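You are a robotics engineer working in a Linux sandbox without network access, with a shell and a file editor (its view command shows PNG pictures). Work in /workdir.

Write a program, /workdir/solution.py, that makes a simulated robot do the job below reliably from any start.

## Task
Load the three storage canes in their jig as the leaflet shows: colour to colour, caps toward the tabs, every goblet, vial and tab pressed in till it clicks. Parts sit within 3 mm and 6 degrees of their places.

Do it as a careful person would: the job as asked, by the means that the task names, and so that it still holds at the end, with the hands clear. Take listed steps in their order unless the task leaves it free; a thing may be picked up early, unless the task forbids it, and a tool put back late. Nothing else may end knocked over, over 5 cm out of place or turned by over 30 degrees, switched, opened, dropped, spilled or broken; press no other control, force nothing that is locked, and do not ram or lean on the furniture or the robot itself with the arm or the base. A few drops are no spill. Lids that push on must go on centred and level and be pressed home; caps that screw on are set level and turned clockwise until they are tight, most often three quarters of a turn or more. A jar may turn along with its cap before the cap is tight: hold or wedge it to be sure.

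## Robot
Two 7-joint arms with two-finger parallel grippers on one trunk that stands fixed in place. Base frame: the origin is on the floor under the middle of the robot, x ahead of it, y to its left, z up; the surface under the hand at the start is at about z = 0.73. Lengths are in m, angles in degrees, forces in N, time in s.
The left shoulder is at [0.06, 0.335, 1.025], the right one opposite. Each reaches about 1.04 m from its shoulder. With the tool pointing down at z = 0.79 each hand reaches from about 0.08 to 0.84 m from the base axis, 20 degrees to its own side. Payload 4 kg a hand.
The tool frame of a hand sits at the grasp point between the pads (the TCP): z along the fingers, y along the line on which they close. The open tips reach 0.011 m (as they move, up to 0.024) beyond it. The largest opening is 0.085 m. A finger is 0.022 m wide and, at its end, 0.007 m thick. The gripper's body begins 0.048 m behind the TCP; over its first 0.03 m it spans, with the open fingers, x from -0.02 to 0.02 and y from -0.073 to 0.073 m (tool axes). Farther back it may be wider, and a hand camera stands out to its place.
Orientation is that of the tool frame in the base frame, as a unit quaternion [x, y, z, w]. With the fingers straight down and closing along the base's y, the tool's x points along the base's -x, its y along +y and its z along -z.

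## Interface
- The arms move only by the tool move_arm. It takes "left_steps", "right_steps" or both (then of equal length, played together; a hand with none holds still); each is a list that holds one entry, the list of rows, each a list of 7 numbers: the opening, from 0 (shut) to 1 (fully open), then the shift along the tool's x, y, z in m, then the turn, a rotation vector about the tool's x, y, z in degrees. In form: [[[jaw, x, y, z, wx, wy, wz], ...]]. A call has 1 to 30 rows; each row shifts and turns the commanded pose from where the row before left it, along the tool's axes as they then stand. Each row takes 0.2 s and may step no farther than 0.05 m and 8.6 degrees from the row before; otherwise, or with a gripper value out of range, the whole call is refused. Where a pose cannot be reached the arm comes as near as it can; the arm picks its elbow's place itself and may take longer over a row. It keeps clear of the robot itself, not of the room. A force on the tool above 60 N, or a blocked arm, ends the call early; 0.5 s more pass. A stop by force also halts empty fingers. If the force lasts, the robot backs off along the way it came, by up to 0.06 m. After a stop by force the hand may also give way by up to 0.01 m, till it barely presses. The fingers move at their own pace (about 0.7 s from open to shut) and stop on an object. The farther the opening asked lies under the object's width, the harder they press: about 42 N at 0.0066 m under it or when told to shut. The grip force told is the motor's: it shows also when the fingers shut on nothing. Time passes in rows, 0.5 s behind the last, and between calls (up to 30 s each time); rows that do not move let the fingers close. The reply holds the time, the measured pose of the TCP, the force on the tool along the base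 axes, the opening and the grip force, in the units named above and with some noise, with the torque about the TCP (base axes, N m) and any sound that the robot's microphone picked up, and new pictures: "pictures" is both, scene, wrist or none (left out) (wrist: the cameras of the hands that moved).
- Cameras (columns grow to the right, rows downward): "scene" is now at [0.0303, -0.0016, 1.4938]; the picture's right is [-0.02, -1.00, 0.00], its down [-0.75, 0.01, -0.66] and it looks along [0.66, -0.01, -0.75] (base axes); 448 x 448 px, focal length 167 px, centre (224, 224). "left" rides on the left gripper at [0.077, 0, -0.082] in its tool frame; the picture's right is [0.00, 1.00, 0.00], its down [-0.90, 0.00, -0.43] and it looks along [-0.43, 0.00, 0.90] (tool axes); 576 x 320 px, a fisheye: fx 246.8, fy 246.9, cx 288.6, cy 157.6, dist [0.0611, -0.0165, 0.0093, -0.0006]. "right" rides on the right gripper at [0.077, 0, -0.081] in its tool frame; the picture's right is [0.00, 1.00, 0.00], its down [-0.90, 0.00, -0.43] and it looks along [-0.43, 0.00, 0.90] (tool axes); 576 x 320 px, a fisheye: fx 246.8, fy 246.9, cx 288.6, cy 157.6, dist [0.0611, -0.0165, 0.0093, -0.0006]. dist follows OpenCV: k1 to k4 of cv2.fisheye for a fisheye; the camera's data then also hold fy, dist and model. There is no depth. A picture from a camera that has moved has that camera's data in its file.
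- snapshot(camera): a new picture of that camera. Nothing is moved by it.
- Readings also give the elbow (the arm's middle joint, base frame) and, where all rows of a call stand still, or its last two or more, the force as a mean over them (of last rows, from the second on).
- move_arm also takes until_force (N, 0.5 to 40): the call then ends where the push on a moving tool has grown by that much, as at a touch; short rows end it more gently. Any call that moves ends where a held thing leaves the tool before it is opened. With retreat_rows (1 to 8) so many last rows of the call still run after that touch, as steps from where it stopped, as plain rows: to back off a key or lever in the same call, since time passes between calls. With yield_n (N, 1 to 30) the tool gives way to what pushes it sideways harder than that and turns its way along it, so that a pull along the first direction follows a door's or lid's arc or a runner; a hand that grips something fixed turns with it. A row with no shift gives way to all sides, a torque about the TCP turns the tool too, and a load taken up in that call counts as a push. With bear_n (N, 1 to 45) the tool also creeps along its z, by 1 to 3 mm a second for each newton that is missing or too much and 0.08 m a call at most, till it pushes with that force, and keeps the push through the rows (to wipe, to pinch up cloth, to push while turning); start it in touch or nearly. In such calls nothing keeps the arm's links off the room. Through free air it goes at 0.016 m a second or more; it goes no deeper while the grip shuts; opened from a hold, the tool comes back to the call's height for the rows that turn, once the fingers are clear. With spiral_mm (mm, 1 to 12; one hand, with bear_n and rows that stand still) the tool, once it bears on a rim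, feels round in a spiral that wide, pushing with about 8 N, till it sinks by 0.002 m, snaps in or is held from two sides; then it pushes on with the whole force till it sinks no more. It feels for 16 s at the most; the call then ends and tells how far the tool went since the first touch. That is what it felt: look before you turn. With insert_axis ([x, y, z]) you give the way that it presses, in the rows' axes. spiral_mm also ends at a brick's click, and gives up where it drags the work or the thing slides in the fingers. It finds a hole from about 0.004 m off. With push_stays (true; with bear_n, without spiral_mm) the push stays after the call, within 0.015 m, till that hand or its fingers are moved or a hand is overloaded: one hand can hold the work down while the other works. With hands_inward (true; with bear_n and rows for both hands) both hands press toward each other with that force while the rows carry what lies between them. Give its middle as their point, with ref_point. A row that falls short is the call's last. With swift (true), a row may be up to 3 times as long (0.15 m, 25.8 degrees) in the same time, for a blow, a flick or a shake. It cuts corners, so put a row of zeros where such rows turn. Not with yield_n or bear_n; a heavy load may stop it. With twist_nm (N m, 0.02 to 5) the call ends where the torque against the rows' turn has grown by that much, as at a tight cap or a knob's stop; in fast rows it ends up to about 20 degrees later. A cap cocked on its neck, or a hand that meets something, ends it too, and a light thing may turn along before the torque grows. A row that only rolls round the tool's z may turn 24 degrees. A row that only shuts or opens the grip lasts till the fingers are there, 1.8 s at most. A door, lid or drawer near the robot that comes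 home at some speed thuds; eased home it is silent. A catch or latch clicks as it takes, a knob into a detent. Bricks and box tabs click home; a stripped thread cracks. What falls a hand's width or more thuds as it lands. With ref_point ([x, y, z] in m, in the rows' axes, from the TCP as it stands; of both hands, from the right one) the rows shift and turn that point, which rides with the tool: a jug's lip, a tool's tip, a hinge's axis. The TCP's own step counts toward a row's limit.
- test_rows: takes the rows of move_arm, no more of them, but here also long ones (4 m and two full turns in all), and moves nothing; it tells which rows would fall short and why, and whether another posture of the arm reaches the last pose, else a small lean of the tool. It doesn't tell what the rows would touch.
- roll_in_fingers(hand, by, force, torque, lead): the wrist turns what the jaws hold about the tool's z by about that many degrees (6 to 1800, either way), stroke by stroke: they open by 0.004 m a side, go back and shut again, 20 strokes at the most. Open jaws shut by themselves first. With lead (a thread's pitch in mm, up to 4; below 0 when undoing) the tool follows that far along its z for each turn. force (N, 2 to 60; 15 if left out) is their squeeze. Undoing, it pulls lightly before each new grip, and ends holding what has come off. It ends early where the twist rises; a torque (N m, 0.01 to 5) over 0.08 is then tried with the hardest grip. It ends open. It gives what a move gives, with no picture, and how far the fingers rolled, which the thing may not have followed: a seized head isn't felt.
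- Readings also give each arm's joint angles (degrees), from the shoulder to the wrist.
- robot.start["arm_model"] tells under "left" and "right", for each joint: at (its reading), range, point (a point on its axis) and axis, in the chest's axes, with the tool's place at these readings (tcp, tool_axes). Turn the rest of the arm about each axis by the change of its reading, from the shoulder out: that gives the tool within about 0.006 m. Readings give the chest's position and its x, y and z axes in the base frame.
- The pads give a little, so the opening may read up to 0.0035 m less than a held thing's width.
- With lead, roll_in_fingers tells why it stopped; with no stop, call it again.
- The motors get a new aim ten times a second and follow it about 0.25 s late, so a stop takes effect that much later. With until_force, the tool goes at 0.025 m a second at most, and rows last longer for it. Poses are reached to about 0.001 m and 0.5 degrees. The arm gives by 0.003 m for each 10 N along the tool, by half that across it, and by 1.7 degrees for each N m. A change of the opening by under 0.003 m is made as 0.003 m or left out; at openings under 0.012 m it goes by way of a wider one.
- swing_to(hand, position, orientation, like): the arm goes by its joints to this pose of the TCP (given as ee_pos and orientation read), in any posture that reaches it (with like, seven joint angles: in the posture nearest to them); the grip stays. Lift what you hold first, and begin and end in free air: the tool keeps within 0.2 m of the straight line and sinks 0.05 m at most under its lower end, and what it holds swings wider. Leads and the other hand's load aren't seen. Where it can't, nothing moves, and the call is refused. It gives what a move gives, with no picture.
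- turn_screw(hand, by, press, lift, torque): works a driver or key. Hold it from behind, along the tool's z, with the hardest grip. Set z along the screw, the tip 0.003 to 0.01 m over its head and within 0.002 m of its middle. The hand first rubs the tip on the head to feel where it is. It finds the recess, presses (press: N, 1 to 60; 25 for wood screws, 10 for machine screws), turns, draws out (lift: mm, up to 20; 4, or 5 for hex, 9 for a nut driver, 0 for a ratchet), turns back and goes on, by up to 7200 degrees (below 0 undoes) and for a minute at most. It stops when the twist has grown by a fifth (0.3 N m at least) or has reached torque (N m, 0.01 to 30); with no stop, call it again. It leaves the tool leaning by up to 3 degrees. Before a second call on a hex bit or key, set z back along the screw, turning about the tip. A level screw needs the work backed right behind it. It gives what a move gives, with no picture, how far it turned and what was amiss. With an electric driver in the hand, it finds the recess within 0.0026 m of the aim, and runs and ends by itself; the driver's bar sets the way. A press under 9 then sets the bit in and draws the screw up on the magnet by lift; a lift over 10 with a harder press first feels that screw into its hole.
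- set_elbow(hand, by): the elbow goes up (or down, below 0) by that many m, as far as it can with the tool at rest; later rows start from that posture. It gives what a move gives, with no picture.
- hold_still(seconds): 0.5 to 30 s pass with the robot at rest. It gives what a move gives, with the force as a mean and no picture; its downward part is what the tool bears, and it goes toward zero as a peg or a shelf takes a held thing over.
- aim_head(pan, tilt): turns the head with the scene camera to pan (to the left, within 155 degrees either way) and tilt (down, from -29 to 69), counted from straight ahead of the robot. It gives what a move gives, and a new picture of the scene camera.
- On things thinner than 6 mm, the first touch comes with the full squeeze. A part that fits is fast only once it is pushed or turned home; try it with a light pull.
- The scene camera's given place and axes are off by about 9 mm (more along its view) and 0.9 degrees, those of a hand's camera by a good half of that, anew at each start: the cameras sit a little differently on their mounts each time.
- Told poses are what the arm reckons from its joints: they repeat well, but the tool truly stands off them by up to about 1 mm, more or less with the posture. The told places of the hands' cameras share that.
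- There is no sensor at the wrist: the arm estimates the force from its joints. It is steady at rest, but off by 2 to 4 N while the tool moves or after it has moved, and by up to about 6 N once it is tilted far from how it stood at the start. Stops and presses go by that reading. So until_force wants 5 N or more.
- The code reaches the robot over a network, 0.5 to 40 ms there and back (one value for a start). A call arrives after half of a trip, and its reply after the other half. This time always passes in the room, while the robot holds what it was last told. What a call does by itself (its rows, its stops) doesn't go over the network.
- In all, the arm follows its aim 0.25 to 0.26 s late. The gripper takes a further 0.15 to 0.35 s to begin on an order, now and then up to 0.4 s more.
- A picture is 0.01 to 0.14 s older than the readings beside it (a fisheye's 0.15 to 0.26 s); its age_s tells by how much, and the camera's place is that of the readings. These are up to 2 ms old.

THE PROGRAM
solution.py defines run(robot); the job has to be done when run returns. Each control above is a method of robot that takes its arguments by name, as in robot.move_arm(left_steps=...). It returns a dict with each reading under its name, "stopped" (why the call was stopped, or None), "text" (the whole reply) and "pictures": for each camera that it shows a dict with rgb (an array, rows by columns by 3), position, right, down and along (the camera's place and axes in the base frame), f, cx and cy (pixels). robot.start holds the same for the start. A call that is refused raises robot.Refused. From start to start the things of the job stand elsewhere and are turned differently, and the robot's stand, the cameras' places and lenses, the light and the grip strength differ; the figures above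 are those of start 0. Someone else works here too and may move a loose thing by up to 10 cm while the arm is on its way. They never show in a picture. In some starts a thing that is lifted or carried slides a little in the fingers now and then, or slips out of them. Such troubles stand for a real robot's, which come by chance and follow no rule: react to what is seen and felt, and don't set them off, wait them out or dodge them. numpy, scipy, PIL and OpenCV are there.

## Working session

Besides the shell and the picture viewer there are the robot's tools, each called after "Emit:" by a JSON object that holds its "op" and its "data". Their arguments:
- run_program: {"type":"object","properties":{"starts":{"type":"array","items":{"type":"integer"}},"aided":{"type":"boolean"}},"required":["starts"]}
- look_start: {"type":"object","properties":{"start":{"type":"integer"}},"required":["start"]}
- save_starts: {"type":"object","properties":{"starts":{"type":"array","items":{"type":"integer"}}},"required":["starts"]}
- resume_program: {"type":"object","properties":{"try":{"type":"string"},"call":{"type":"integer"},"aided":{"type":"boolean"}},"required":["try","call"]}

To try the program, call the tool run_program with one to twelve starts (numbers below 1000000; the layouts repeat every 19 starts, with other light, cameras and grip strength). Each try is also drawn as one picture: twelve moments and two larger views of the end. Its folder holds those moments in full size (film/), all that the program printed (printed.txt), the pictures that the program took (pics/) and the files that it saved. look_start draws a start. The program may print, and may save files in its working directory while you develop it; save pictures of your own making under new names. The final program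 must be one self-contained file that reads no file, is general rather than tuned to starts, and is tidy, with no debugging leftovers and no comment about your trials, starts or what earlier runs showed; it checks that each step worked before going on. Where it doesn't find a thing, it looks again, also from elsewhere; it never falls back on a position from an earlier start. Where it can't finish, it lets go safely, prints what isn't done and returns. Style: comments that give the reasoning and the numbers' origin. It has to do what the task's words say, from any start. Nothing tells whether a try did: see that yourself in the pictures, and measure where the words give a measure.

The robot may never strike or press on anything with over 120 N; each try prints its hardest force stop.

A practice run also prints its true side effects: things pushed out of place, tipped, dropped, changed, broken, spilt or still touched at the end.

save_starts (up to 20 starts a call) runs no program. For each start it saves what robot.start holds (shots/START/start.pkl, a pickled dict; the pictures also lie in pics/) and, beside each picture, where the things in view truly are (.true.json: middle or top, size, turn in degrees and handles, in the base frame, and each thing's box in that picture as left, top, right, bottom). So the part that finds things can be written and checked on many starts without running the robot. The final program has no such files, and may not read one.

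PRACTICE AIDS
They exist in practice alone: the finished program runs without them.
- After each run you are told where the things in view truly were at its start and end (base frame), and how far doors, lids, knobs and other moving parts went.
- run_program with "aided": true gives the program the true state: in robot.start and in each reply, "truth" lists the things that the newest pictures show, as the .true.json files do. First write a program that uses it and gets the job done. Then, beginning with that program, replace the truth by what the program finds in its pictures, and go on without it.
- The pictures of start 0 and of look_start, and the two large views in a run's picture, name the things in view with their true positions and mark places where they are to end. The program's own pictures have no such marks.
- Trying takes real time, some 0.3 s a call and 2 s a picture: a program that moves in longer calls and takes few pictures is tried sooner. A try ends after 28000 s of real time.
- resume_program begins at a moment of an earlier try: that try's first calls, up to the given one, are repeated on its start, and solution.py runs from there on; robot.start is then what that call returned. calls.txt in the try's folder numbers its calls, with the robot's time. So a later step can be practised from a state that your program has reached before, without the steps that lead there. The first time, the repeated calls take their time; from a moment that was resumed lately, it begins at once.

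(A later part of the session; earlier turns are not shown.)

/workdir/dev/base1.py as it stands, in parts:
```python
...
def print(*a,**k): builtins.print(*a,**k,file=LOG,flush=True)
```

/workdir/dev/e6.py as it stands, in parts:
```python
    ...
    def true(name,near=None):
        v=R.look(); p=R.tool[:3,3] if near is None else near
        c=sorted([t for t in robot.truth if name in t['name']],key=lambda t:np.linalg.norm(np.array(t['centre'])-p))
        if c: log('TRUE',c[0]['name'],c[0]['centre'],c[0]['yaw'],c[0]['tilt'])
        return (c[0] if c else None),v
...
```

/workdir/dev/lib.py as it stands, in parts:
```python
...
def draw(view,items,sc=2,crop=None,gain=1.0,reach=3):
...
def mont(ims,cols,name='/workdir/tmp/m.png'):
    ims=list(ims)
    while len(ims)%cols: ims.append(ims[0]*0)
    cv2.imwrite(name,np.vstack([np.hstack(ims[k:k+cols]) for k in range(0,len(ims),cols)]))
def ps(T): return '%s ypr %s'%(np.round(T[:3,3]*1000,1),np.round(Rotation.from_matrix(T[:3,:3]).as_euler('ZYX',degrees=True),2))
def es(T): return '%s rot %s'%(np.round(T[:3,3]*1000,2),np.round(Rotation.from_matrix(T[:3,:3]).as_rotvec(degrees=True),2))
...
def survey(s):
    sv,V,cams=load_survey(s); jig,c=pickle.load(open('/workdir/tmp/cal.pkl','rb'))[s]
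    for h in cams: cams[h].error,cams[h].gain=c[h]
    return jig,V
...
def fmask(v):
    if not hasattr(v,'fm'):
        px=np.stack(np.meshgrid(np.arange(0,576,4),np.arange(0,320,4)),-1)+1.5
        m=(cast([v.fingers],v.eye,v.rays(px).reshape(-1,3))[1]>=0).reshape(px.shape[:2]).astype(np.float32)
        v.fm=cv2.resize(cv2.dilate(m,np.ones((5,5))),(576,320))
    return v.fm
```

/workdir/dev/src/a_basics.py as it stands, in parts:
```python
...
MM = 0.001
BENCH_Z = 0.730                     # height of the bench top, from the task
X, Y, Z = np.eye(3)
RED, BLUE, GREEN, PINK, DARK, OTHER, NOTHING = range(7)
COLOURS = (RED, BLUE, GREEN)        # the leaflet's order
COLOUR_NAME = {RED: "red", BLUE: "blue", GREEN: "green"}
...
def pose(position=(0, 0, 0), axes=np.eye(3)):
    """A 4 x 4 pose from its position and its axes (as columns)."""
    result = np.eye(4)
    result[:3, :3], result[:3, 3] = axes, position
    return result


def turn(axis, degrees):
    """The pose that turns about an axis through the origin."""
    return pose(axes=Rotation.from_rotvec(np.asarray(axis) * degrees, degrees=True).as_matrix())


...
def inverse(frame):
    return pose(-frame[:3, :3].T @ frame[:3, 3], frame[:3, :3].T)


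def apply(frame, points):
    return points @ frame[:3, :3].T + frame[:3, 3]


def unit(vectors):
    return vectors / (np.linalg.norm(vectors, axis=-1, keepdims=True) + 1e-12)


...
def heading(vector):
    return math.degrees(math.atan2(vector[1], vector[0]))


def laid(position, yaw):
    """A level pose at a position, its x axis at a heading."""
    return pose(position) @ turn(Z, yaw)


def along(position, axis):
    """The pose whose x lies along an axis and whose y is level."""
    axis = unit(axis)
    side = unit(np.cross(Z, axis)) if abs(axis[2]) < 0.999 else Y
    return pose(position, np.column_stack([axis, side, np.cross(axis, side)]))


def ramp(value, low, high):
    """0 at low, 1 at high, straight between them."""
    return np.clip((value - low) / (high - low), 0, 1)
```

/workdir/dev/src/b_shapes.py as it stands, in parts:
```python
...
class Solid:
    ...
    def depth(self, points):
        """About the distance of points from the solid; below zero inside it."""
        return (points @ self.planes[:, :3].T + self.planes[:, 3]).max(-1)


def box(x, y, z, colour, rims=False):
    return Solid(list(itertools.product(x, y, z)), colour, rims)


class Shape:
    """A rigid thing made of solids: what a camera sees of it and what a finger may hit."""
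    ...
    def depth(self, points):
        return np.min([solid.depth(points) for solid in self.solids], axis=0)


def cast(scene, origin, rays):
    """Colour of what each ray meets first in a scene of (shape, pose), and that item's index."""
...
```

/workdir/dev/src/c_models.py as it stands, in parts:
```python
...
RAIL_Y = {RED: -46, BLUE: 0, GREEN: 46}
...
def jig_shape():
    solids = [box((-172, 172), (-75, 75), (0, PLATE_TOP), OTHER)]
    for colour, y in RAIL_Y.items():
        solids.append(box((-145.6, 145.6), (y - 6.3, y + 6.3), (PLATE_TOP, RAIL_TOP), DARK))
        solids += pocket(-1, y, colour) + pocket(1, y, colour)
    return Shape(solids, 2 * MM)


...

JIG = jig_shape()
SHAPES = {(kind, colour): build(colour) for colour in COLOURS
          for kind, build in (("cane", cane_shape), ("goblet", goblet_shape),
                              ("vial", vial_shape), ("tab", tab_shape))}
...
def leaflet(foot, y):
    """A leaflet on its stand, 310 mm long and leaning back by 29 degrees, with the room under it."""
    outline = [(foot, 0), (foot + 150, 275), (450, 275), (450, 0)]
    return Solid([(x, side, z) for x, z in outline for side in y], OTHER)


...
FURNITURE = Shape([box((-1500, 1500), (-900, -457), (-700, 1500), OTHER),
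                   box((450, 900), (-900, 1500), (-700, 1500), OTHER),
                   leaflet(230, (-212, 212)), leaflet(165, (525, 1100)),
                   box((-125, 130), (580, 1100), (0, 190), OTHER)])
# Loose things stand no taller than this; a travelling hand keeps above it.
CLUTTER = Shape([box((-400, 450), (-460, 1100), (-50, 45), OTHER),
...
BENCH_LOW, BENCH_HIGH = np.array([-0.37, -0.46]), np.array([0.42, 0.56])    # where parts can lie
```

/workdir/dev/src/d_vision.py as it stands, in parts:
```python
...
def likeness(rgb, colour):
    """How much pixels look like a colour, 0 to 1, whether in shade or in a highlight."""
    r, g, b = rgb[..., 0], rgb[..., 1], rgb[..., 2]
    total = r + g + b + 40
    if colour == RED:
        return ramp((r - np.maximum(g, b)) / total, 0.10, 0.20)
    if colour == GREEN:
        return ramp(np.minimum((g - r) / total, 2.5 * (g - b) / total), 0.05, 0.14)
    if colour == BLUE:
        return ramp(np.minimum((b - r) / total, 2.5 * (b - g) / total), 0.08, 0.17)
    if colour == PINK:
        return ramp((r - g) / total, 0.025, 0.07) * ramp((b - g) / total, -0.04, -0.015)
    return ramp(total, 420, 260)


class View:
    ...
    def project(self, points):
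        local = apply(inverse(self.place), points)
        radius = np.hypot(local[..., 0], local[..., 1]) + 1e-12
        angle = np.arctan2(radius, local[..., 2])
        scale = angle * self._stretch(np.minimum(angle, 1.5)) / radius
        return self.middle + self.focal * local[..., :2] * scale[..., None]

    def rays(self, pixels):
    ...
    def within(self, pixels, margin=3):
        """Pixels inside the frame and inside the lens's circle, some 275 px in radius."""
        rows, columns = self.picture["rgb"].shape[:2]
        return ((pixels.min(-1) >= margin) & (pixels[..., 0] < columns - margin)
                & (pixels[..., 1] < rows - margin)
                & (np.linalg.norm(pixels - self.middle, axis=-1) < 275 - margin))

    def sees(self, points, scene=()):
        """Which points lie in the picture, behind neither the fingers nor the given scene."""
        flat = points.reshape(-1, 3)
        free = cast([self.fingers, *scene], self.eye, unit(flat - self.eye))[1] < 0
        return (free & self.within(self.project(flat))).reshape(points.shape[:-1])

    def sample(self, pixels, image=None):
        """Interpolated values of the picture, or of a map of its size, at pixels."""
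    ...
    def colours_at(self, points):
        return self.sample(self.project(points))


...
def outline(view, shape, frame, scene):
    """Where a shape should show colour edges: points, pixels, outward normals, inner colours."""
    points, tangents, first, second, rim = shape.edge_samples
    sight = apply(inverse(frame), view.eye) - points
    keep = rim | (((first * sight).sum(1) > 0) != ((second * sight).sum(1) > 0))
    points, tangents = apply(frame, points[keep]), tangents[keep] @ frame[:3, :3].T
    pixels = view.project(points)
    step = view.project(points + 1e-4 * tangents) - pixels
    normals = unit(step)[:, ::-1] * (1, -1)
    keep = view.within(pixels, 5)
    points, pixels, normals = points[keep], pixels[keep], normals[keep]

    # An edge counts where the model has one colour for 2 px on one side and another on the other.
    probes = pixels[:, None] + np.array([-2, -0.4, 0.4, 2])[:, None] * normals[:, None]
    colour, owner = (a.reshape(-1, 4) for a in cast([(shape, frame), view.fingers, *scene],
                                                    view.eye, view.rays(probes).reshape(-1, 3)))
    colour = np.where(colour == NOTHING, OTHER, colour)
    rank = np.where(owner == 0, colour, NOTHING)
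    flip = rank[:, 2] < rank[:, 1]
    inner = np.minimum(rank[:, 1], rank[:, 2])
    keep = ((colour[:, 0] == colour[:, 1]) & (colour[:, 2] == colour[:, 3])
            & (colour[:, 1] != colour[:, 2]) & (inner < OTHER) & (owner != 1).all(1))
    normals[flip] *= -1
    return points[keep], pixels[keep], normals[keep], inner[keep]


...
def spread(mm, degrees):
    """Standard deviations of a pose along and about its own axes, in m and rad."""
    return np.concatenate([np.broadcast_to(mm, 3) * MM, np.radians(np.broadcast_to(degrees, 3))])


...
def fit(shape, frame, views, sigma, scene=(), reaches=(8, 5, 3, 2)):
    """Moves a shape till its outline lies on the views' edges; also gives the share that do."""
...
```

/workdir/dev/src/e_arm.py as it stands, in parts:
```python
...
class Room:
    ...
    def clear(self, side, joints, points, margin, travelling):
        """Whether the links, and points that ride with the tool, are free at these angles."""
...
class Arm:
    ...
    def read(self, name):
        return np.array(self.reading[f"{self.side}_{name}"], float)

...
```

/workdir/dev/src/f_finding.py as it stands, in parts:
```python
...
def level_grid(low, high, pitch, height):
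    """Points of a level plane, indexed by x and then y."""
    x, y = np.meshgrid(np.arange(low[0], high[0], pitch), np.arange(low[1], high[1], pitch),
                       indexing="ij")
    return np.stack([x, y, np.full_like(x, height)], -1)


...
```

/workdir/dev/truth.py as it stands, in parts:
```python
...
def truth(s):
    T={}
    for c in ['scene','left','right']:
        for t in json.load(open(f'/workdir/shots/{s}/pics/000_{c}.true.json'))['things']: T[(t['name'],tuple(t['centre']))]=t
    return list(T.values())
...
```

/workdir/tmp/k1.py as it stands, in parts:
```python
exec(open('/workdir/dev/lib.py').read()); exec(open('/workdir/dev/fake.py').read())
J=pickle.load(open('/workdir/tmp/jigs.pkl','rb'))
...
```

View /workdir/tmp/m.png

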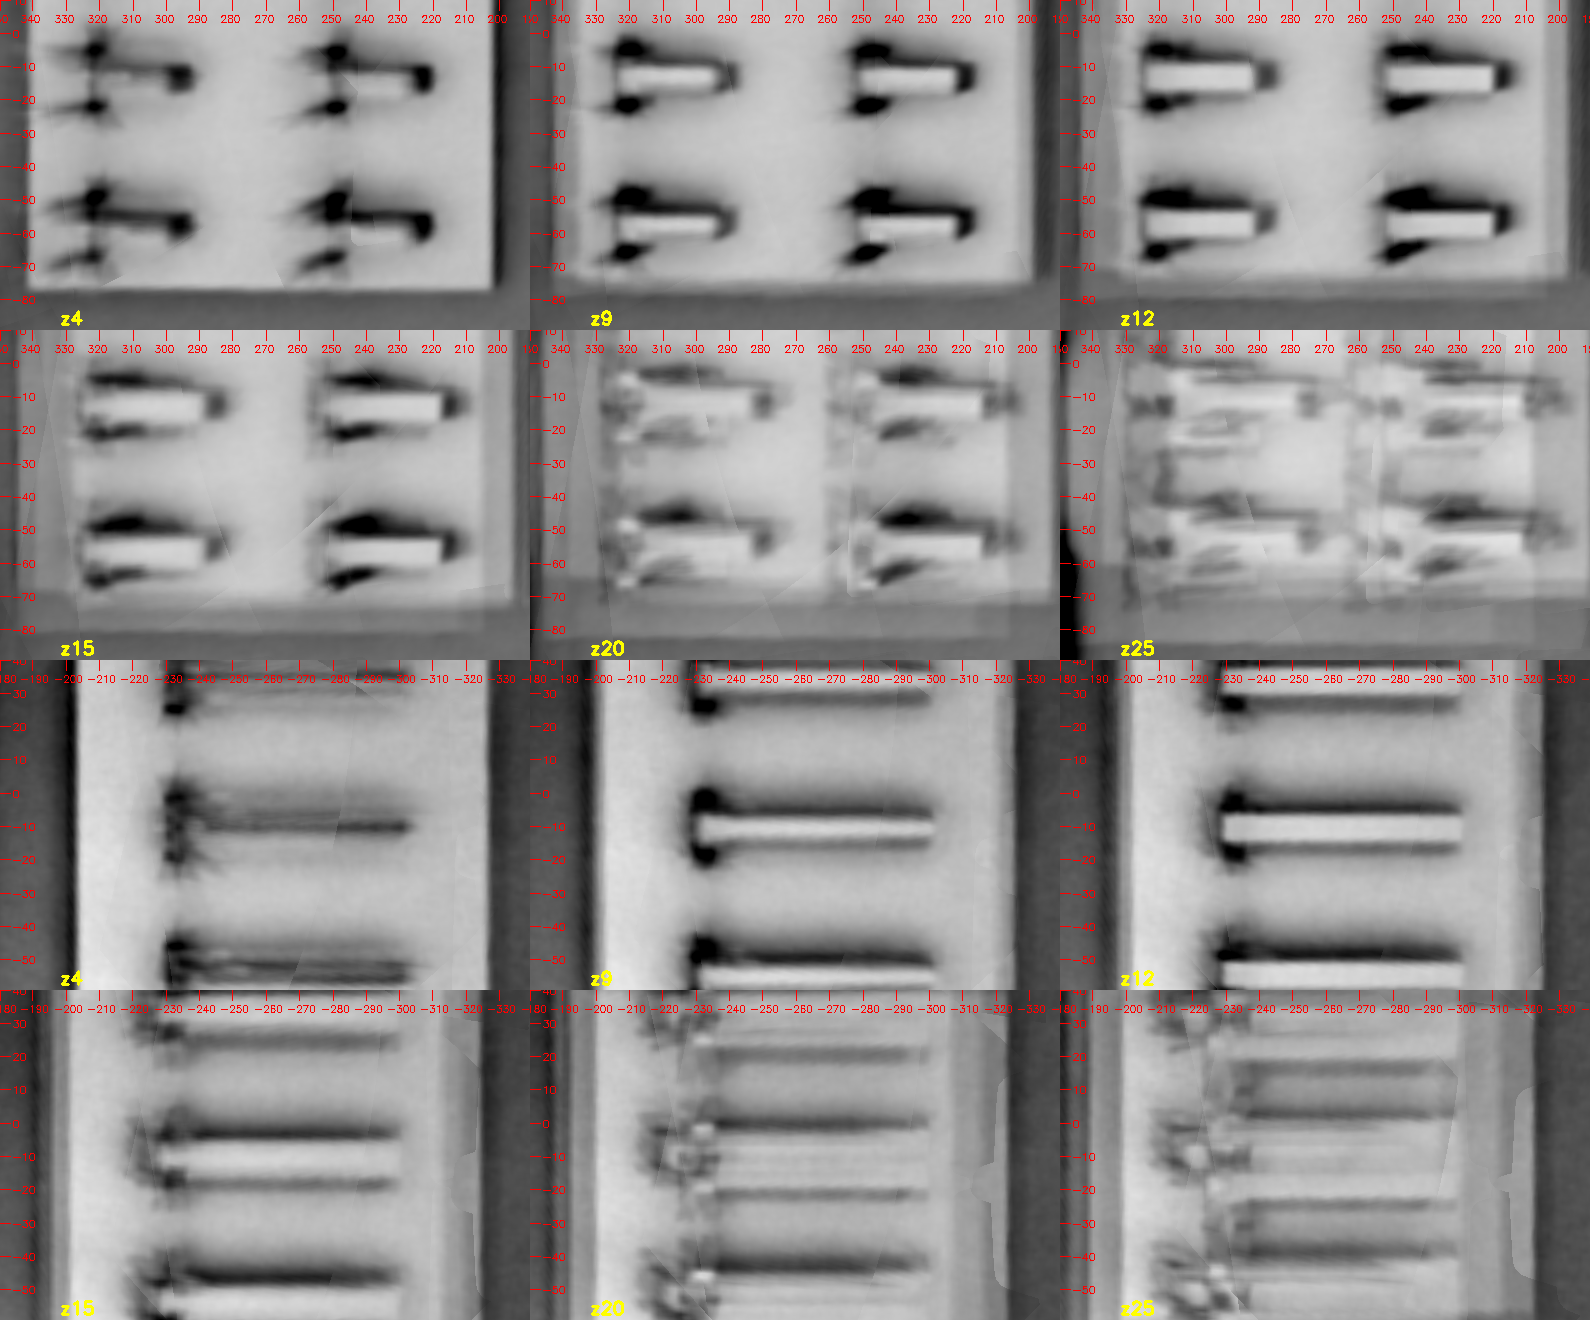

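```bash
cd /workdir && cat > tmp/t.py <<'EOF'
exec(open('/workdir/dev/lib.py').read())
def stack(s,lo,hi,z,pitch=0.0005,step=2):
    jig,V=S[s]; o=jig[:3,3]; lo=np.array(lo); hi=np.array(hi)
    g=level_grid(o[:2]+lo,o[:2]+hi,pitch,0.73+z); A=[];W=[]
    for v in V:
        px=v.project(g); ok=v.within(px,8)&(v.sample(px,fmask(v))<0.01)&(np.linalg.norm(g-v.eye,axis=-1)<0.38)
        if ok.mean()<0.3: continue
        A.append(v.sample(px)*ok[...,None]); W.append(ok[...,None])
    m=np.sum(A,0)/np.maximum(np.sum(W,0),1)
    im=np.clip(m*1.2,0,255).astype(np.uint8)[::-1,::-1,::-1].copy()
    H,Wd=im.shape[:2]
    for x in range(int(lo[0]*100),int(hi[0]*100)+1,step):
        r=int(H-1-(x*0.01-lo[0])/pitch); cv2.line(im,(0,r),(10,r),(0,255,255),1); cv2.putText(im,str(x*10),(12,r+4),0,0.35,(0,255,255),1)
    for y in range(int(lo[1]*100),int(hi[1]*100)+1,step):
        c=int(Wd-1-(y*0.01-lo[1])/pitch); cv2.line(im,(c,0),(c,10),(0,255,255),1); cv2.putText(im,str(y*10),(c-12,22),0,0.33,(0,255,255),1)
    cv2.putText(im,'z%d'%(z*1000),(60,H-10),0,0.6,(0,255,255),2)
    return im
S={s:survey(s) for s in (12,3)}
a=np.hstack([stack(12,(0.08,-0.12),(0.24,0.14),z)[:318,:518] for z in (0.003,0.006,0.012)])
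b=np.hstack([stack(3,(-0.14,0.36),(0.12,0.555),z)[:518,:388] for z in (0.005,0.02,0.035,0.05)])
cv2.imwrite('/workdir/tmp/m.png',np.vstack([a[:,:1552],b]))
EOF
python3 tmp/t.py; python3 - <<'EOF'
import json,glob
seen=set()
for f in glob.glob('/workdir/shots/3/pics/*.true.json')+glob.glob('/workdir/shots/1/pics/*.true.json')+glob.glob('/workdir/shots/0/pics/*.true.json'):
    for t in json.load(open(f))['things']:
        if not any(k in t['name'] for k in ('cane','goblet','vial')) and t['name'] not in seen: seen.add(t['name']); print(f,t)
EOF
```

```text
(no output)
```

View /workdir/tmp/m.png

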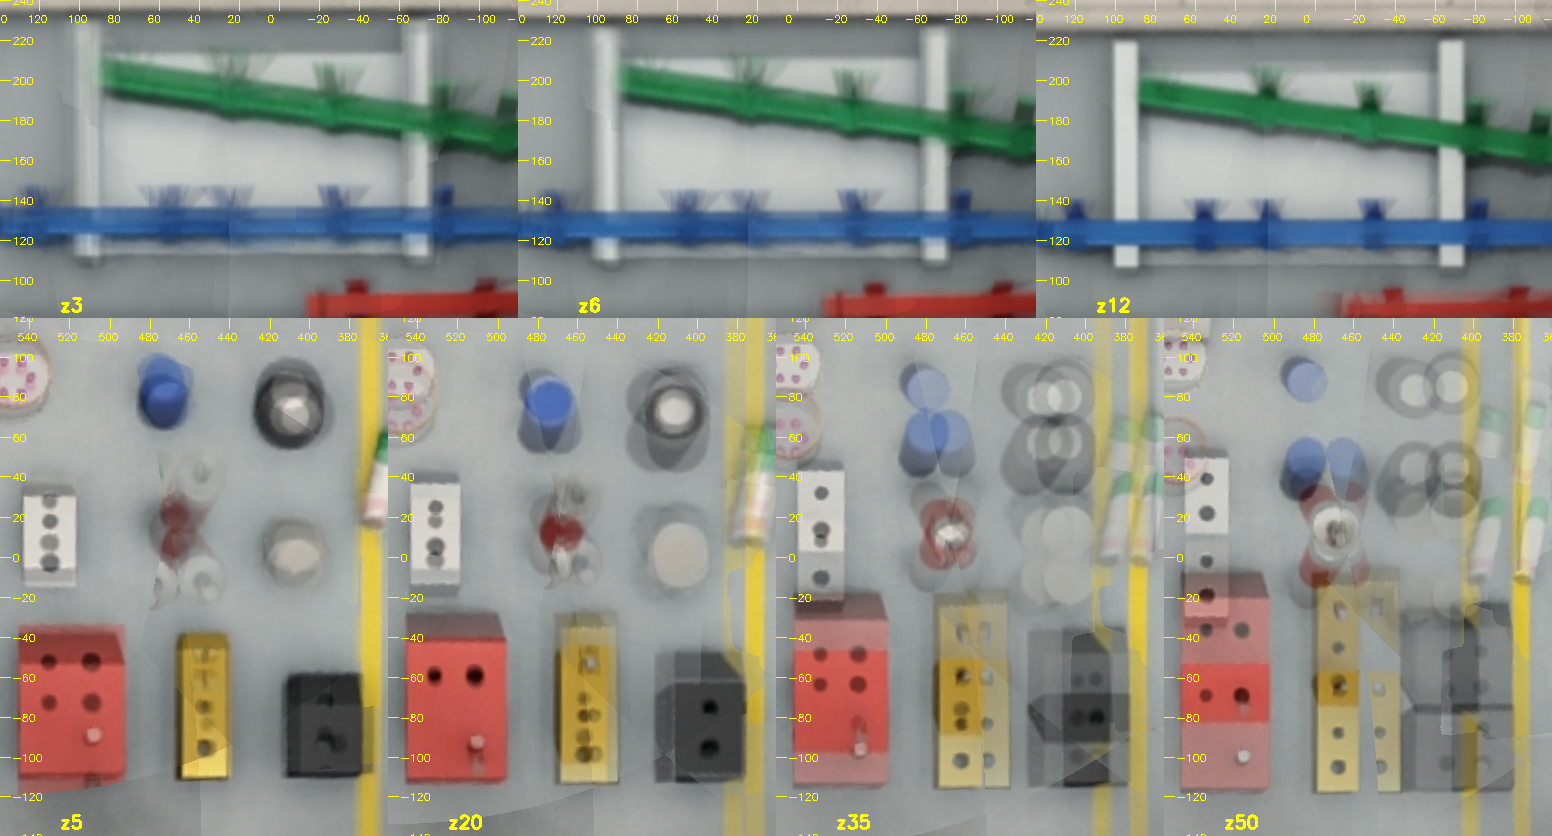

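```bash
cd /workdir && python3 - <<'EOF'
p='dev/src/c_models.py'; s=open(p).read()
s=s.replace('''JIG = jig_shape()
''','''def tray_shape(half_x, half_y, cradles, half_length, posts):
    """A plate with cradles: each a ridge along y with two posts at its left end."""
    solids = [box((-half_x, half_x), (-half_y, half_y), (0, 4), OTHER)]
    for x, y in cradles:
        solids.append(box((x - 4, x + 4), (y - half_length, y + half_length), (4, 12), OTHER))
        solids += [box((x + side * 6.7, x + side * 10), (y + posts - 3, y + posts + 3), (4, 20.5), OTHER)
                   for side in (-1, 1)]
    return Shape(solids, 2 * MM)


JIG = jig_shape()
# The vials' tray, the goblets' tray and the canes' rack. They stand loose, and have no part in
# the job but to be in the way.
TRAYS = (tray_shape(108, 70, [(x, y) for x in range(-88, 89, 44) for y in (-36, 36)][:8] + [(88, 36)],
                    16, 12.5),
         tray_shape(64, 62, [(-44, 0), (0, 0), (44, 0)], 36, 32),
         Shape([box((-50, 50), (-87, 87), (0, 4), OTHER),
                *(box((-56.5, 56.5), (y - 6, y + 6), (0, 12), OTHER) for y in (-81, 81))], 2 * MM))
''')
s=s.replace('''# Loose things stand no taller''','''# The bench's blue name plate, and the neighbour's small things just beyond the yellow line.
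ODDMENTS = Shape([box((-348, -313), (-102, 102), (0, 0.3), BLUE),
                  box((-114, -60), (378, 414), (0, 22), OTHER),
                  box((-114, -40), (440, 467), (0, 20), OTHER),
                  box((-114, -38), (493, 547), (0, 24), RED),
                  box((-13, 17), (392, 422), (0, 22), OTHER),
                  box((55, 91), (392, 428), (0, 20), OTHER),
                  box((64, 92), (460, 488), (0, 17), BLUE),
                  box((-1, 25), (455, 481), (0, 58), RED),
                  box((-14, 115), (517, 575), (0, 15), PINK)], 3 * MM)
# Loose things stand no taller''')
open(p,'w').write(s)
EOF
cat > dev/src/f_finding.py <<'EOF'



# ---------------------------------------------------------------- finding things

def level_grid(low, high, pitch, height):
    """Points of a level plane, indexed by x and then y."""
    x, y = np.meshgrid(np.arange(low[0], high[0], pitch), np.arange(low[1], high[1], pitch),
                       indexing="ij")
    return np.stack([x, y, np.full_like(x, height)], -1)


def find_jig(views):
    """The jig's rough pose from its six coloured blocks and three dark rails; None if unseen."""
    pitch = 4 * MM
    grid = level_grid((0.2, -0.7), (1.0, 0.7), pitch, BENCH_Z + 22 * MM)
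    best, best_score = None, 0.6
    for view in views:
        rgb, seen = view.colours_at(grid), view.sees(grid)
        maps = {colour: cv2.blur(likeness(rgb, colour) * seen, (3, 3)) for colour in (*COLOURS, DARK)}
        for yaw in np.arange(-120, -59, 1.5):
            def shown(colour, x, y):
                dx, dy, _ = apply(turn(Z, yaw), np.array([x, y, 0]) * MM) / pitch
                return cv2.warpAffine(maps[colour], np.array([[1, 0, -dy], [0, 1, -dx]]),
                                      grid.shape[1::-1])
            blocks = sum(shown(colour, x, y) for colour, y in RAIL_Y.items() for x in (-150, 150))
            rails = sum(shown(DARK, x, y) - shown(DARK, x, y - 23)
                        for y in RAIL_Y.values() for x in (-100, 0, 100))
            score = blocks / 6 + rails / 27
            at = np.unravel_index(score.argmax(), score.shape)
            if score[at] > best_score:
                best, best_score = laid((*grid[at][:2], BENCH_Z), yaw), score[at]
    return best


PITCH = 2 * MM      # of the maps of the bench: a sixth of a part's width


def best_matches(terms, yaws, count):
    """The best places of a pattern on maps, as (score, cell, yaw), 12 mm apart at least.

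    Each term is a map, points of the pattern (x, y in mm) and the weight of the map's mean there.
    """
    best = np.full(terms[0][0].shape, -np.inf, np.float32)
    best_yaw = np.zeros(best.shape)
    for yaw in yaws:
        score = 0
        for values, points, weight in terms:
            cells = np.array(points) @ turn(Z, yaw)[:2, :2].T * MM / PITCH
            half = int(np.abs(cells).max()) + 1
            kernel = np.zeros((2 * half + 1,) * 2, np.float32)
            np.add.at(kernel, tuple(np.round(cells + half).astype(int).T), weight / len(cells))
            score = score + cv2.filter2D(values, -1, kernel, borderType=cv2.BORDER_CONSTANT)
        best_yaw[score > best] = yaw
        best = np.maximum(best, score)
    matches = []
    for _ in range(count):
        cell = np.unravel_index(best.argmax(), best.shape)
        matches.append((best[cell], cell, best_yaw[cell]))
        cv2.circle(best, (int(cell[1]), int(cell[0])), round(12 * MM / PITCH), -1e9, -1)
    return matches


def row(first, last, y=(0,)):
    return [(x, side) for x in np.arange(first, last + 0.1, 2) for side in y]


def colour_maps(view, scene):
    """Per pixel: its likeness to red, blue, green and pink, and whether that tells of loose parts.

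    It doesn't on the fingers and the leaflet (the scene's first item), nor where a known thing
    has that colour.
    """
    rows, columns = view.rgb.shape[:2]
    pixels = np.stack(np.meshgrid(np.arange(0.5, columns, 2), np.arange(0.5, rows, 2)), -1)
    colour, owner = cast([view.fingers, *scene], view.eye, view.rays(pixels).reshape(-1, 3))
    blind = (owner == 0) | (owner == 1) | ~view.within(pixels).ravel()
    usable = np.stack([~blind & (colour != c) & (colour > GREEN if c == PINK else True)
                       for c in range(4)], -1)
    usable = cv2.erode(usable.reshape(*pixels.shape[:2], 4).astype(np.float32), np.ones((3, 3)))
    usable = cv2.resize(usable, (columns, rows), interpolation=cv2.INTER_NEAREST)
    return np.stack([likeness(view.rgb, c) for c in range(4)], -1).astype(np.float32), usable


class ColourHull:
    """Where the views agree on a colour. A point inside a coloured part has it in all of them."""

    HEIGHTS = np.arange(4, 29, 4) * MM      # from a tube on the bench to one on the rails

    def __init__(self, views, low, high, scene):
        self.floor = level_grid(low, high, PITCH, BENCH_Z)
        self.points = self.floor[:, :, None] + self.HEIGHTS[:, None] * Z
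        votes = np.zeros((*self.points.shape[:-1], 4), np.float32)
        voters = np.full_like(votes, 0.1)
        for view in views:
            shown, usable = colour_maps(view, scene)
            distance = np.linalg.norm(self.floor - view.eye, axis=-1)
            near = (distance < 0.48) & view.within(view.project(self.floor), -20)
            pixels = view.project(self.points[near])
            weight = (0.25 / distance[near, None, None]) ** 2
            votes[near] += weight * view.sample(pixels, shown * usable)
            voters[near] += weight * view.sample(pixels, usable)
        self.share = votes / voters

    def plan(self, colour):
        return self.share[..., colour].max(2)

    def height(self, place, colour):
        """The height at which a colour is best agreed on near a place."""
        near = np.linalg.norm(self.floor[..., :2] - place[:2], axis=-1) < 7 * MM
        weight = (self.share[near][..., colour] ** 4).sum(0) + 1e-9
        return BENCH_Z + weight @ self.HEIGHTS / weight.sum()

    def axis(self, cell, yaw, ends, colours):
        """The pose of a long part at a cell, sloped by the heights at two places along it (mm)."""
        level = laid(self.floor[cell], yaw)
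        a, b = (apply(level, x * MM * X) for x in ends)
        a[2], b[2] = self.height(a, colours[0]), self.height(b, colours[1])
        return along(a - ends[0] * MM * unit(b - a), b - a)

    def erase(self, part):
        near = np.linalg.norm(self.floor - part.frame[:3, 3], axis=-1) < 0.17
        local = apply(inverse(part.frame), self.points[near].reshape(-1, 3))
        inside = (part.shape.depth(local) < 2.5 * MM).reshape(near.sum(), -1).any(1)
        for colour in {part.colour, PINK}:
            self.share[..., colour][tuple(np.argwhere(near)[inside].T)] = 0


class Part:
    def __init__(self, kind, colour, frame=None):
        self.kind, self.colour, self.frame = kind, colour, frame
        self.shape = SHAPES[kind, colour]

    def __str__(self):
        return f"{COLOUR_NAME[self.colour]} {self.kind}"

    @property
    def item(self):
        return self.shape, self.frame


def nearest_views(views, frame, count):
    """The views that show a place best: near and with no finger in the way."""
    place = frame[:3, 3]
    showing = [view for view in views if view.sees(place[None])[0]]
    return sorted(showing, key=lambda view: np.linalg.norm(view.eye - place))[:count]


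def candidates(hull, kind, colour, count):
    """Rough poses of parts of one kind and colour, each in all the ways that it could lie."""
    plan = hull.plan(colour)
    if kind == "cane":
        terms = [(plan, row(-144, 144, (-2, 2)), 1), (plan, row(-144, 144, (-18, 18)), -0.5)]
        yaws = np.arange(0, 180, 1.5)
    elif kind == "goblet":
        terms = [(plan, row(-38, 38, (-2, 2)), 1), (plan, row(-38, 38, (-14, 14)), -0.5)]
        yaws = np.arange(0, 180, 4)
    elif kind == "vial":
        terms = [(plan, row(14, 20, (-2, 0, 2)), 0.6), (plan, row(-6, 4), -0.4),
                 (hull.plan(PINK), row(-17, -15, (-2, 0, 2)), 0.4)]
        yaws = np.arange(0, 360, 6)
    else:
        terms, yaws = [(plan, row(-6, 6, (-6, -3, 0, 3, 6)), 1)], np.arange(0, 90, 15)
    for score, cell, yaw in best_matches(terms, yaws, count):
        if score < 0.4:
            break
        if kind == "cane":
            middle = hull.axis(cell, yaw, (-100, 100), (colour, colour))
            yield [middle @ turn(Z, end) @ turn(X, roll) @ pose(-2 * MM * Z)
                   for end in (0, 180) for roll in (0, 45, -45, 90, -90, 180)]
        elif kind == "goblet":
            middle = hull.axis(cell, yaw, (-28, 28), (colour, colour))
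            yield [middle @ turn(Z, end) @ pose(6.25 * MM * X) for end in (0, 180)]
        elif kind == "vial":
            yield [hull.axis(cell, yaw, (-16.6, 16.7), (PINK, colour))]
        else:
            place = (*hull.floor[cell][:2], hull.height(hull.floor[cell], colour))
            yield [laid(place, yaw + extra) @ turn(Y, 90) for extra in (0, 30, 60)]


# How far a rough pose may be off, in mm and degrees; a tube's roll means nothing.
ROUGH = {"cane": spread(5, (20, 2, 2)), "goblet": spread(5, (0.01, 5, 5)),
         "vial": spread(4, (0.01, 8, 10)), "tab": spread(4, (20, 3, 3))}


def find_parts(views, low, high, scene, wanted):
    """Loose parts in an area, the large kinds first; wanted tells how many of each to look for."""
    hull, found = ColourHull(views, low, high, scene), []
    for kind, colour in itertools.product(("cane", "goblet", "vial", "tab"), COLOURS):
        count, fits = wanted.get((kind, colour), 0), []
        for frames in candidates(hull, kind, colour, count and count + 2):
            chosen = nearest_views(views, frames[0], 5)
            others = scene[1:] + [part.item for part in found]
            if chosen:
                fits.append(max((fit(SHAPES[kind, colour], frame, chosen, ROUGH[kind], others)
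                                 for frame in frames), key=lambda result: result[1]))
        kept = []
        for frame, quality in sorted(fits, key=lambda result: -result[1]):
            part = Part(kind, colour, frame); part.quality = quality
            if not any(overlap(part, other) for other in found + kept):
                kept.append(part)
        found += kept[:count]
        DEBUG.extend(kept[count:])
        for part in kept[:count]:
            hull.erase(part)
    return found


def overlap(part, other):
    """Whether two parts would run through each other."""
    local = apply(inverse(other.frame) @ part.frame, part.shape.skin)
    return (other.shape.depth(local) < 0).mean() > 0.08
DEBUG = []
EOF
cat > dev/t_find.py <<'EOF'
exec(open('/workdir/dev/lib.py').read())
NAME={'cane':'storage cane','goblet':'straw goblet','vial':'practice vial','tab':'cane tab'}
wanted={(k,c):3 if k=='vial' else 1 for k in NAME for c in COLOURS}
res={}
for s in map(int,sys.argv[1:]):
    jig,V=survey(s); t=time.time(); o=pose(jig[:3,3]); DEBUG.clear()
    scene=[(FURNITURE,o),(ODDMENTS,o),(JIG,jig)]
    F=find_parts(V,jig[:2,3]+BENCH_LOW,jig[:2,3]+BENCH_HIGH,scene,wanted)
    T=truth(s); out=[]; qs={}
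    for p in F:
        c=p.frame[:3,3]+(p.frame[:3,2]*0.0064 if p.kind=='cane' else 0)
        cand=[x for x in T if x['name']==COLOUR_NAME[p.colour]+' '+NAME[p.kind]]
        d=[np.linalg.norm(c-x['centre']) for x in cand]; qs.setdefault(p.kind,[]).append(p.quality)
        if not d or min(d)>0.02:
            out.append('[%s? %s q%.2f]'%(p,np.round(c*1000).astype(int),p.quality)); continue
        x=cand[int(np.argmin(d))]; dy=(heading(p.frame[:3,0])-x['yaw']+180)%360-180
        if p.kind=='tab': dy=(heading(p.frame[:3,2])-x['yaw']+45)%90-45
        if min(d)>0.003 or abs(dy)>5 or p.quality<0.45: out.append('%s d%s yaw%.0f q%.2f;'%(p,np.round((c-x['centre'])*1000).astype(int),dy,p.quality))
    print(s,len(F),'%.0fs'%(time.time()-t),' '.join('%s%.2f'%(k[0],min(q)) for k,q in qs.items()),'| rej',' '.join('%s%.2f'%(p.kind[0],p.quality) for p in DEBUG if p.quality>0.25),'|',' '.join(out),flush=True)
    pickle.dump([(p.kind,p.colour,p.frame) for p in F],open(f'/workdir/tmp/parts{s}.pkl','wb'))
EOF
export OMP_NUM_THREADS=1 OPENBLAS_NUM_THREADS=1; (python3 dev/t_find.py 0 1 2 > tmp/a.txt 2>&1 &  python3 dev/t_find.py 4 12 18 > tmp/b.txt 2>&1; wait); cat tmp/a.txt tmp/b.txt
```

```text
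0 17 35s c0.79 g0.69 v0.75 t0.68 | rej  | blue goblet d[4 7 0] yaw-0 q0.69; [green vial? [574  66 743] q0.80] blue tab d[ 0 -1 -1] yaw-28 q0.71; [green tab? [ 725 -322  737] q0.77]
1 17 38s c0.81 g0.81 v0.74 t0.76 | rej  | blue goblet d[-6 10  0] yaw-180 q0.86; [green vial? [739 107 741] q0.83]
2 17 39s c0.82 g0.87 v0.17 t0.67 | rej  | [red vial? [756  71 745] q0.17] [green vial? [729 341 736] q0.82] [green tab? [ 735 -339  735] q0.67]
4 18 39s c0.78 g0.81 v0.25 t0.41 | rej  | [green vial? [701  56 744] q0.25] [green tab? [557 239 735] q0.41]
12 17 40s c0.79 g0.77 v0.69 t0.00 | rej t0.26 | red goblet d[  0 -12  -1] yaw180 q0.77; green goblet d[ 9 11  0] yaw179 q0.79; [red tab? [637 -79 748] q0.28] [blue tab? [632 425 737] q0.00] [green tab? [ 709 -331  737] q0.63]
18 16 35s c0.77 g0.87 v0.72 t0.67 | rej g0.59 t0.36 t0.27 | [green vial? [632   0 745] q0.89] blue tab d[0 0 0] yaw12 q0.79; [green tab? [ 743 -308  736] q0.75]
```

```bash
cd /workdir && cat > tmp/t.py <<'EOF'
exec(open('/workdir/dev/lib.py').read())
ims=[]
for s in map(int,sys.argv[1:]):
    jig,V=survey(s); o=pose(jig[:3,3]); scene=[(FURNITURE,o),(ODDMENTS,o),(JIG,jig)]; t=time.time()
    h=ColourHull(V,jig[:2,3]+BENCH_LOW,jig[:2,3]+BENCH_HIGH,scene); print(time.time()-t)
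    P=[h.plan(c) for c in range(4)]
    im=np.stack([P[1]+P[3],P[2]+P[3],P[0]+P[3]],-1); im=cv2.resize(np.clip(im*255,0,255).astype(np.uint8)[::-1,::-1],(770,590),interpolation=cv2.INTER_NEAREST)
    ims.append(im)
mont(ims,2)
EOF
python3 tmp/t.py 0 4 12 18
```

```text
3.7088139057159424
4.3617331981658936
4.453119516372681
4.128596305847168
```

View /workdir/tmp/m.png

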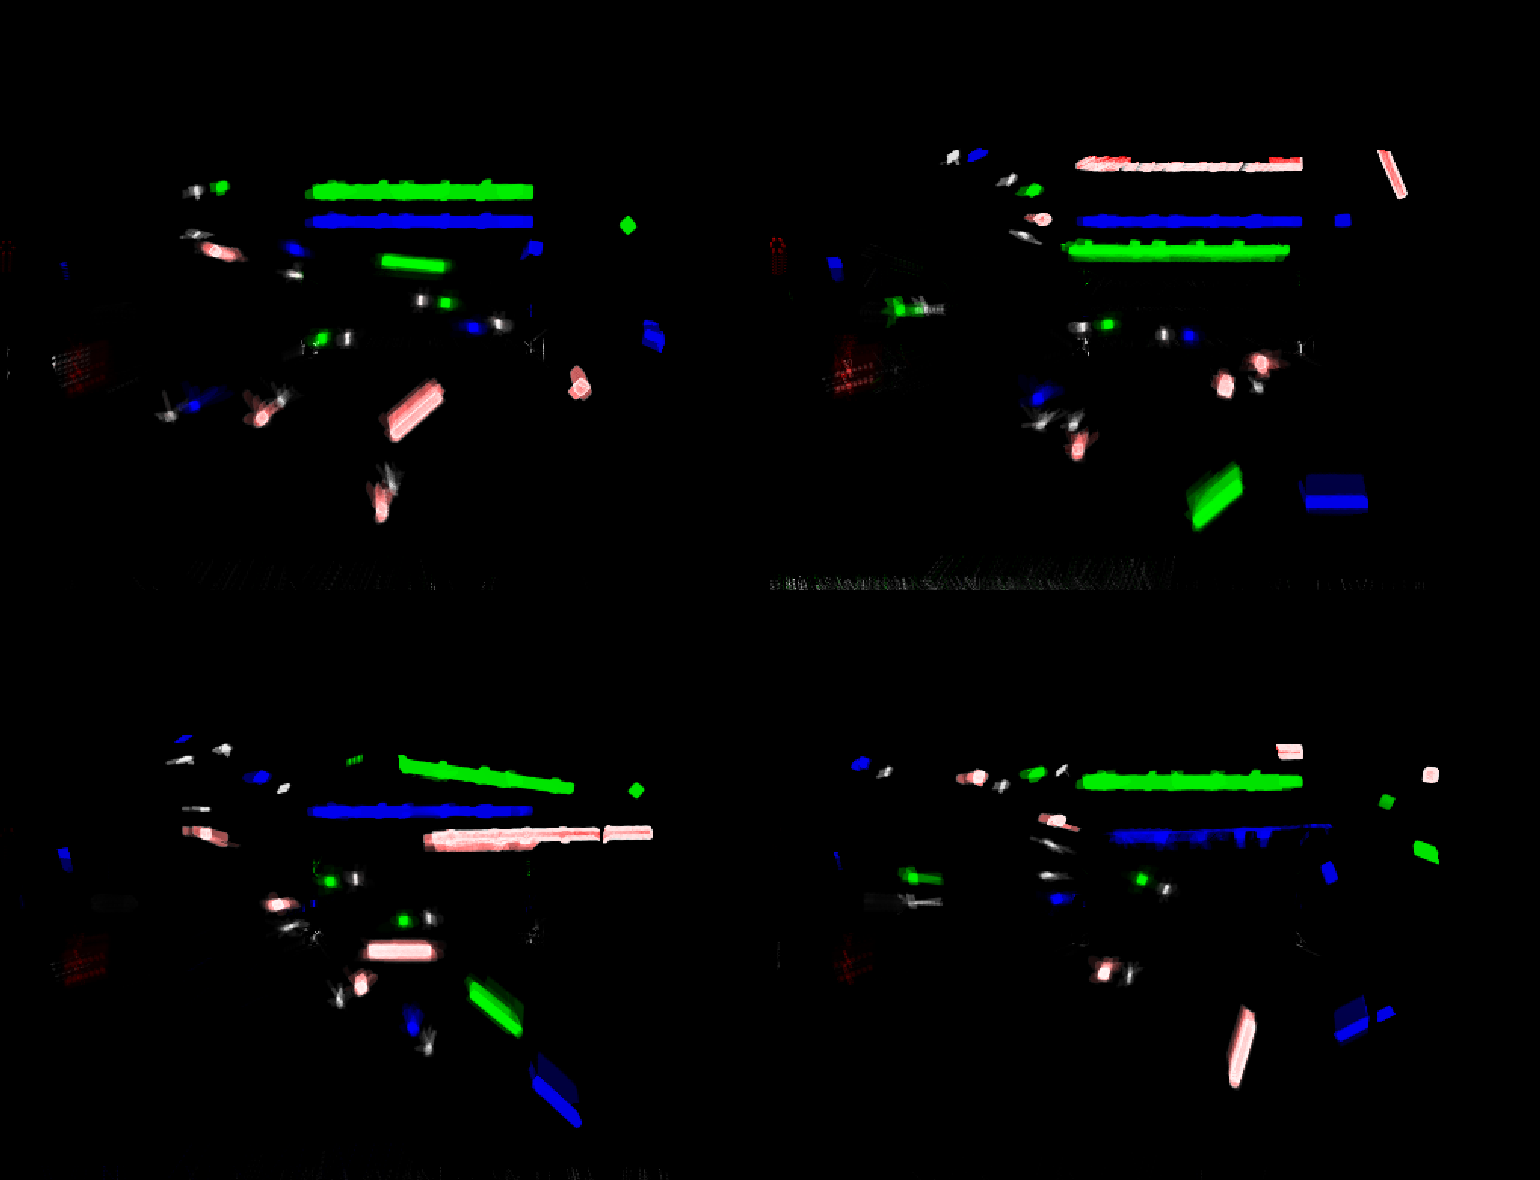

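```bash
cd /workdir && python3 - <<'EOF'
def sub(p,a,b):
    s=open(p).read(); assert a in s,(p,a); open(p,'w').write(s.replace(a,b))
sub('dev/src/a_basics.py','RED, BLUE, GREEN, PINK, DARK, OTHER, NOTHING = range(7)','RED, BLUE, GREEN, PINK, DARK, OTHER, PRINTED, NOTHING = range(8)')
sub('dev/src/c_models.py','for x, z in outline for side in y], OTHER)','for x, z in outline for side in y], PRINTED)')
sub('dev/src/c_models.py',"# The bench's blue name plate","BENCH = Shape([box((-360, 450), (-430, 1100), (-30, 0), OTHER)])\n# The bench's blue name plate")
sub('dev/src/d_vision.py',"        return ramp((r - g) / total, 0.025, 0.07) * ramp((b - g) / total, -0.04, -0.015)",
"        return (ramp((r - g) / total, 0.025, 0.07) * ramp((b - g) / total, -0.04, -0.015)\n                * ramp((r - g) / total, 0.28, 0.18))")
sub('dev/src/d_vision.py',"colour = np.where(colour == NOTHING, OTHER, colour)","colour = np.minimum(colour, OTHER)")
sub('dev/src/f_finding.py',"    blind = (owner == 0) | (owner == 1) | ~view.within(pixels).ravel()","    blind = (owner == 0) | (colour == PRINTED) | ~view.within(pixels).ravel()")
sub('dev/src/f_finding.py',"the leaflet (the scene's first item), nor where a known thing\n    has that colour.","the leaflet, nor where a known thing has that colour.")
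sub('dev/src/f_finding.py',"others = scene[1:] + [part.item for part in found]","others = scene + [part.item for part in found]")
sub('dev/t_find.py',"scene=[(FURNITURE,o),","scene=[(FURNITURE,o),(BENCH,o),")
sub('dev/src/f_finding.py','''            if chosen:
                fits.append(max((fit(SHAPES[kind, colour], frame, chosen, ROUGH[kind], others)
                                 for frame in frames), key=lambda result: result[1]))
''','''            if chosen:
                fits.append(best_fit(SHAPES[kind, colour], frames, chosen, ROUGH[kind], others))
''')
sub('dev/src/f_finding.py','def find_parts(','''def best_fit(shape, frames, views, sigma, scene):
    """The best of the fits from several rough poses; only the likelier ones are carried through."""
    if len(frames) > 4:
        rough = [fit(shape, frame, views[:3], sigma, scene, (6, 3)) for frame in frames]
        frames = [frame for frame, _ in sorted(rough, key=lambda result: -result[1])[:4]]
    return max((fit(shape, frame, views, sigma, scene) for frame in frames),
               key=lambda result: result[1])


def find_parts(''')
sub('dev/src/f_finding.py','count and count + 2):','count if kind == "cane" else count and count + 2):')
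EOF
cat > dev/par.sh <<'EOF'
#!/bin/bash
# usage: par.sh script.py  -> all 19 layouts on two cores
export OMP_NUM_THREADS=1 OPENBLAS_NUM_THREADS=1; cd /workdir
python3 $1 0 1 2 3 4 5 6 7 8 9 > tmp/a.txt 2>&1 & python3 $1 10 11 12 13 14 15 16 17 18 > tmp/b.txt 2>&1; wait; cat tmp/a.txt tmp/b.txt
EOF
chmod +x dev/par.sh; dev/par.sh dev/t_find.py | sed 's/\[green [a-z]*? \[[^]]*\] q\(0.[6-9].\)\]/+/g'
```

```text
0 18 31s c0.79 g0.86 v0.73 t0.69 | rej g0.52 v0.35 v0.34 | + blue tab d[ 0 -1 -1] yaw-28 q0.71; +
1 18 25s c0.81 g0.81 v0.74 t0.73 | rej g0.54 g0.60 v0.58 v0.26 | + +
2 18 26s c0.82 g0.85 v0.77 t0.73 | rej g0.59 v0.43 | + +
3 18 30s c0.77 g0.75 v0.65 t0.72 | rej g0.51 v0.45 v0.25 | + green vial d[ 0 -1  3] yaw-2 q0.72; +
4 18 32s c0.78 g0.81 v0.79 t0.63 | rej g0.46 v0.26 | red goblet d[-12  -5   0] yaw-180 q0.94; + +
5 18 30s c0.83 g0.81 v0.34 t0.71 | rej g0.51 v0.28 t0.39 | [red vial? [ 819 -223  739] q0.34] + +
6 18 29s c0.85 g0.87 v0.79 t0.71 | rej g0.54 v0.38 v0.34 | green goblet d[ 6 11  1] yaw180 q0.87; + +
7 18 31s c0.81 g0.80 v0.80 t0.80 | rej g0.51 g0.52 v0.40 | + +
8 18 27s c0.76 g0.82 v0.72 t0.75 | rej g0.50 g0.57 v0.29 v0.47 | + +
9 18 27s c0.72 g0.86 v0.71 t0.76 | rej v0.29 v0.32 | + green vial d[0 0 3] yaw1 q0.75; +
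10 18 30s c0.77 g0.87 v0.75 t0.70 | rej g0.57 g0.65 v0.50 t0.25 | + +
11 18 26s c0.78 g0.89 v0.78 t0.72 | rej v0.32 | + +
12 18 26s c0.79 g0.77 v0.69 t0.75 | rej t0.25 | red goblet d[  0 -12  -1] yaw180 q0.77; green goblet d[ 9 11  0] yaw179 q0.78; + +
13 18 29s c0.74 g0.70 v0.63 t0.64 | rej g0.47 g0.59 v0.33 | + +
14 18 31s c0.80 g0.86 v0.73 t0.81 | rej g0.51 v0.34 | + +
15 18 30s c0.78 g0.71 v0.40 t0.58 | rej g0.45 v0.30 | red cane d[  0  -1 -10] yaw-0 q0.78; red vial d[ 4 -2  0] yaw0 q0.68; red vial d[ 1 -5  3] yaw-1 q0.40; blue vial d[ 3 -2 -1] yaw-0 q0.74; blue vial d[ 0 -1  4] yaw-1 q0.52; [green vial? [583  92 741] q0.51] +
16 18 29s c0.81 g0.83 v0.70 t0.76 | rej g0.47 v0.34 v0.29 | + +
17 18 32s c0.84 g0.80 v0.76 t0.76 | rej g0.55 v0.70 | + +
18 18 30s c0.76 g0.86 v0.72 t0.75 | rej v0.36 t0.32 | + blue tab d[0 0 0] yaw11 q0.79; +
```

```bash
cd /workdir && cat > tmp/t.py <<'EOF'
exec(open('/workdir/dev/lib.py').read())
def parts(s): return [Part(*p) for p in pickle.load(open(f'/workdir/tmp/parts{s}.pkl','rb'))]
jig,V=survey(15); P=parts(15); print([t for t in truth(15) if t['name'].startswith('red st')][0]); print(ps(P[0].frame))
print(es(V[0].camera.error))
for v in V[:4]: print(ps(v.tool))
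ims=[draw(v,[(JIG,jig)]+[p.item for p in P],1.5) for v in V[:4]]
jig,V=survey(5); P=parts(5)
ims+=[draw(v,[(JIG,jig)]+[p.item for p in P],1.5) for v in V[5:7]]
mont(ims,2)
EOF
python3 tmp/t.py
```

```text
{'name': 'red storage cane', 'centre': [0.635, -0.091, 0.744], 'size': [0.29, 0.016, 0.013], 'yaw': -89.0, 'tilt': 0, 'foot_top_z': [0.738, 0.751], 'box': [268, 164, 423, 178]}
[635.  -91.8 739.9] ypr [ -89.01    0.08 -179.39]
[5.63 3.18 0.68] rot [-0.42 -0.47  0.54]
[628.2 -53.1 866. ] ypr [ -90.42   -5.71 -171.48]
[647.4  63.  867.7] ypr [ -90.15   -0.07 -179.7 ]
[631.2 -23.9 867.2] ypr [  -0.24    0.05 -179.87]
[648.3  -1.5 867.2] ypr [ 89.75  -0.03 179.95]
```

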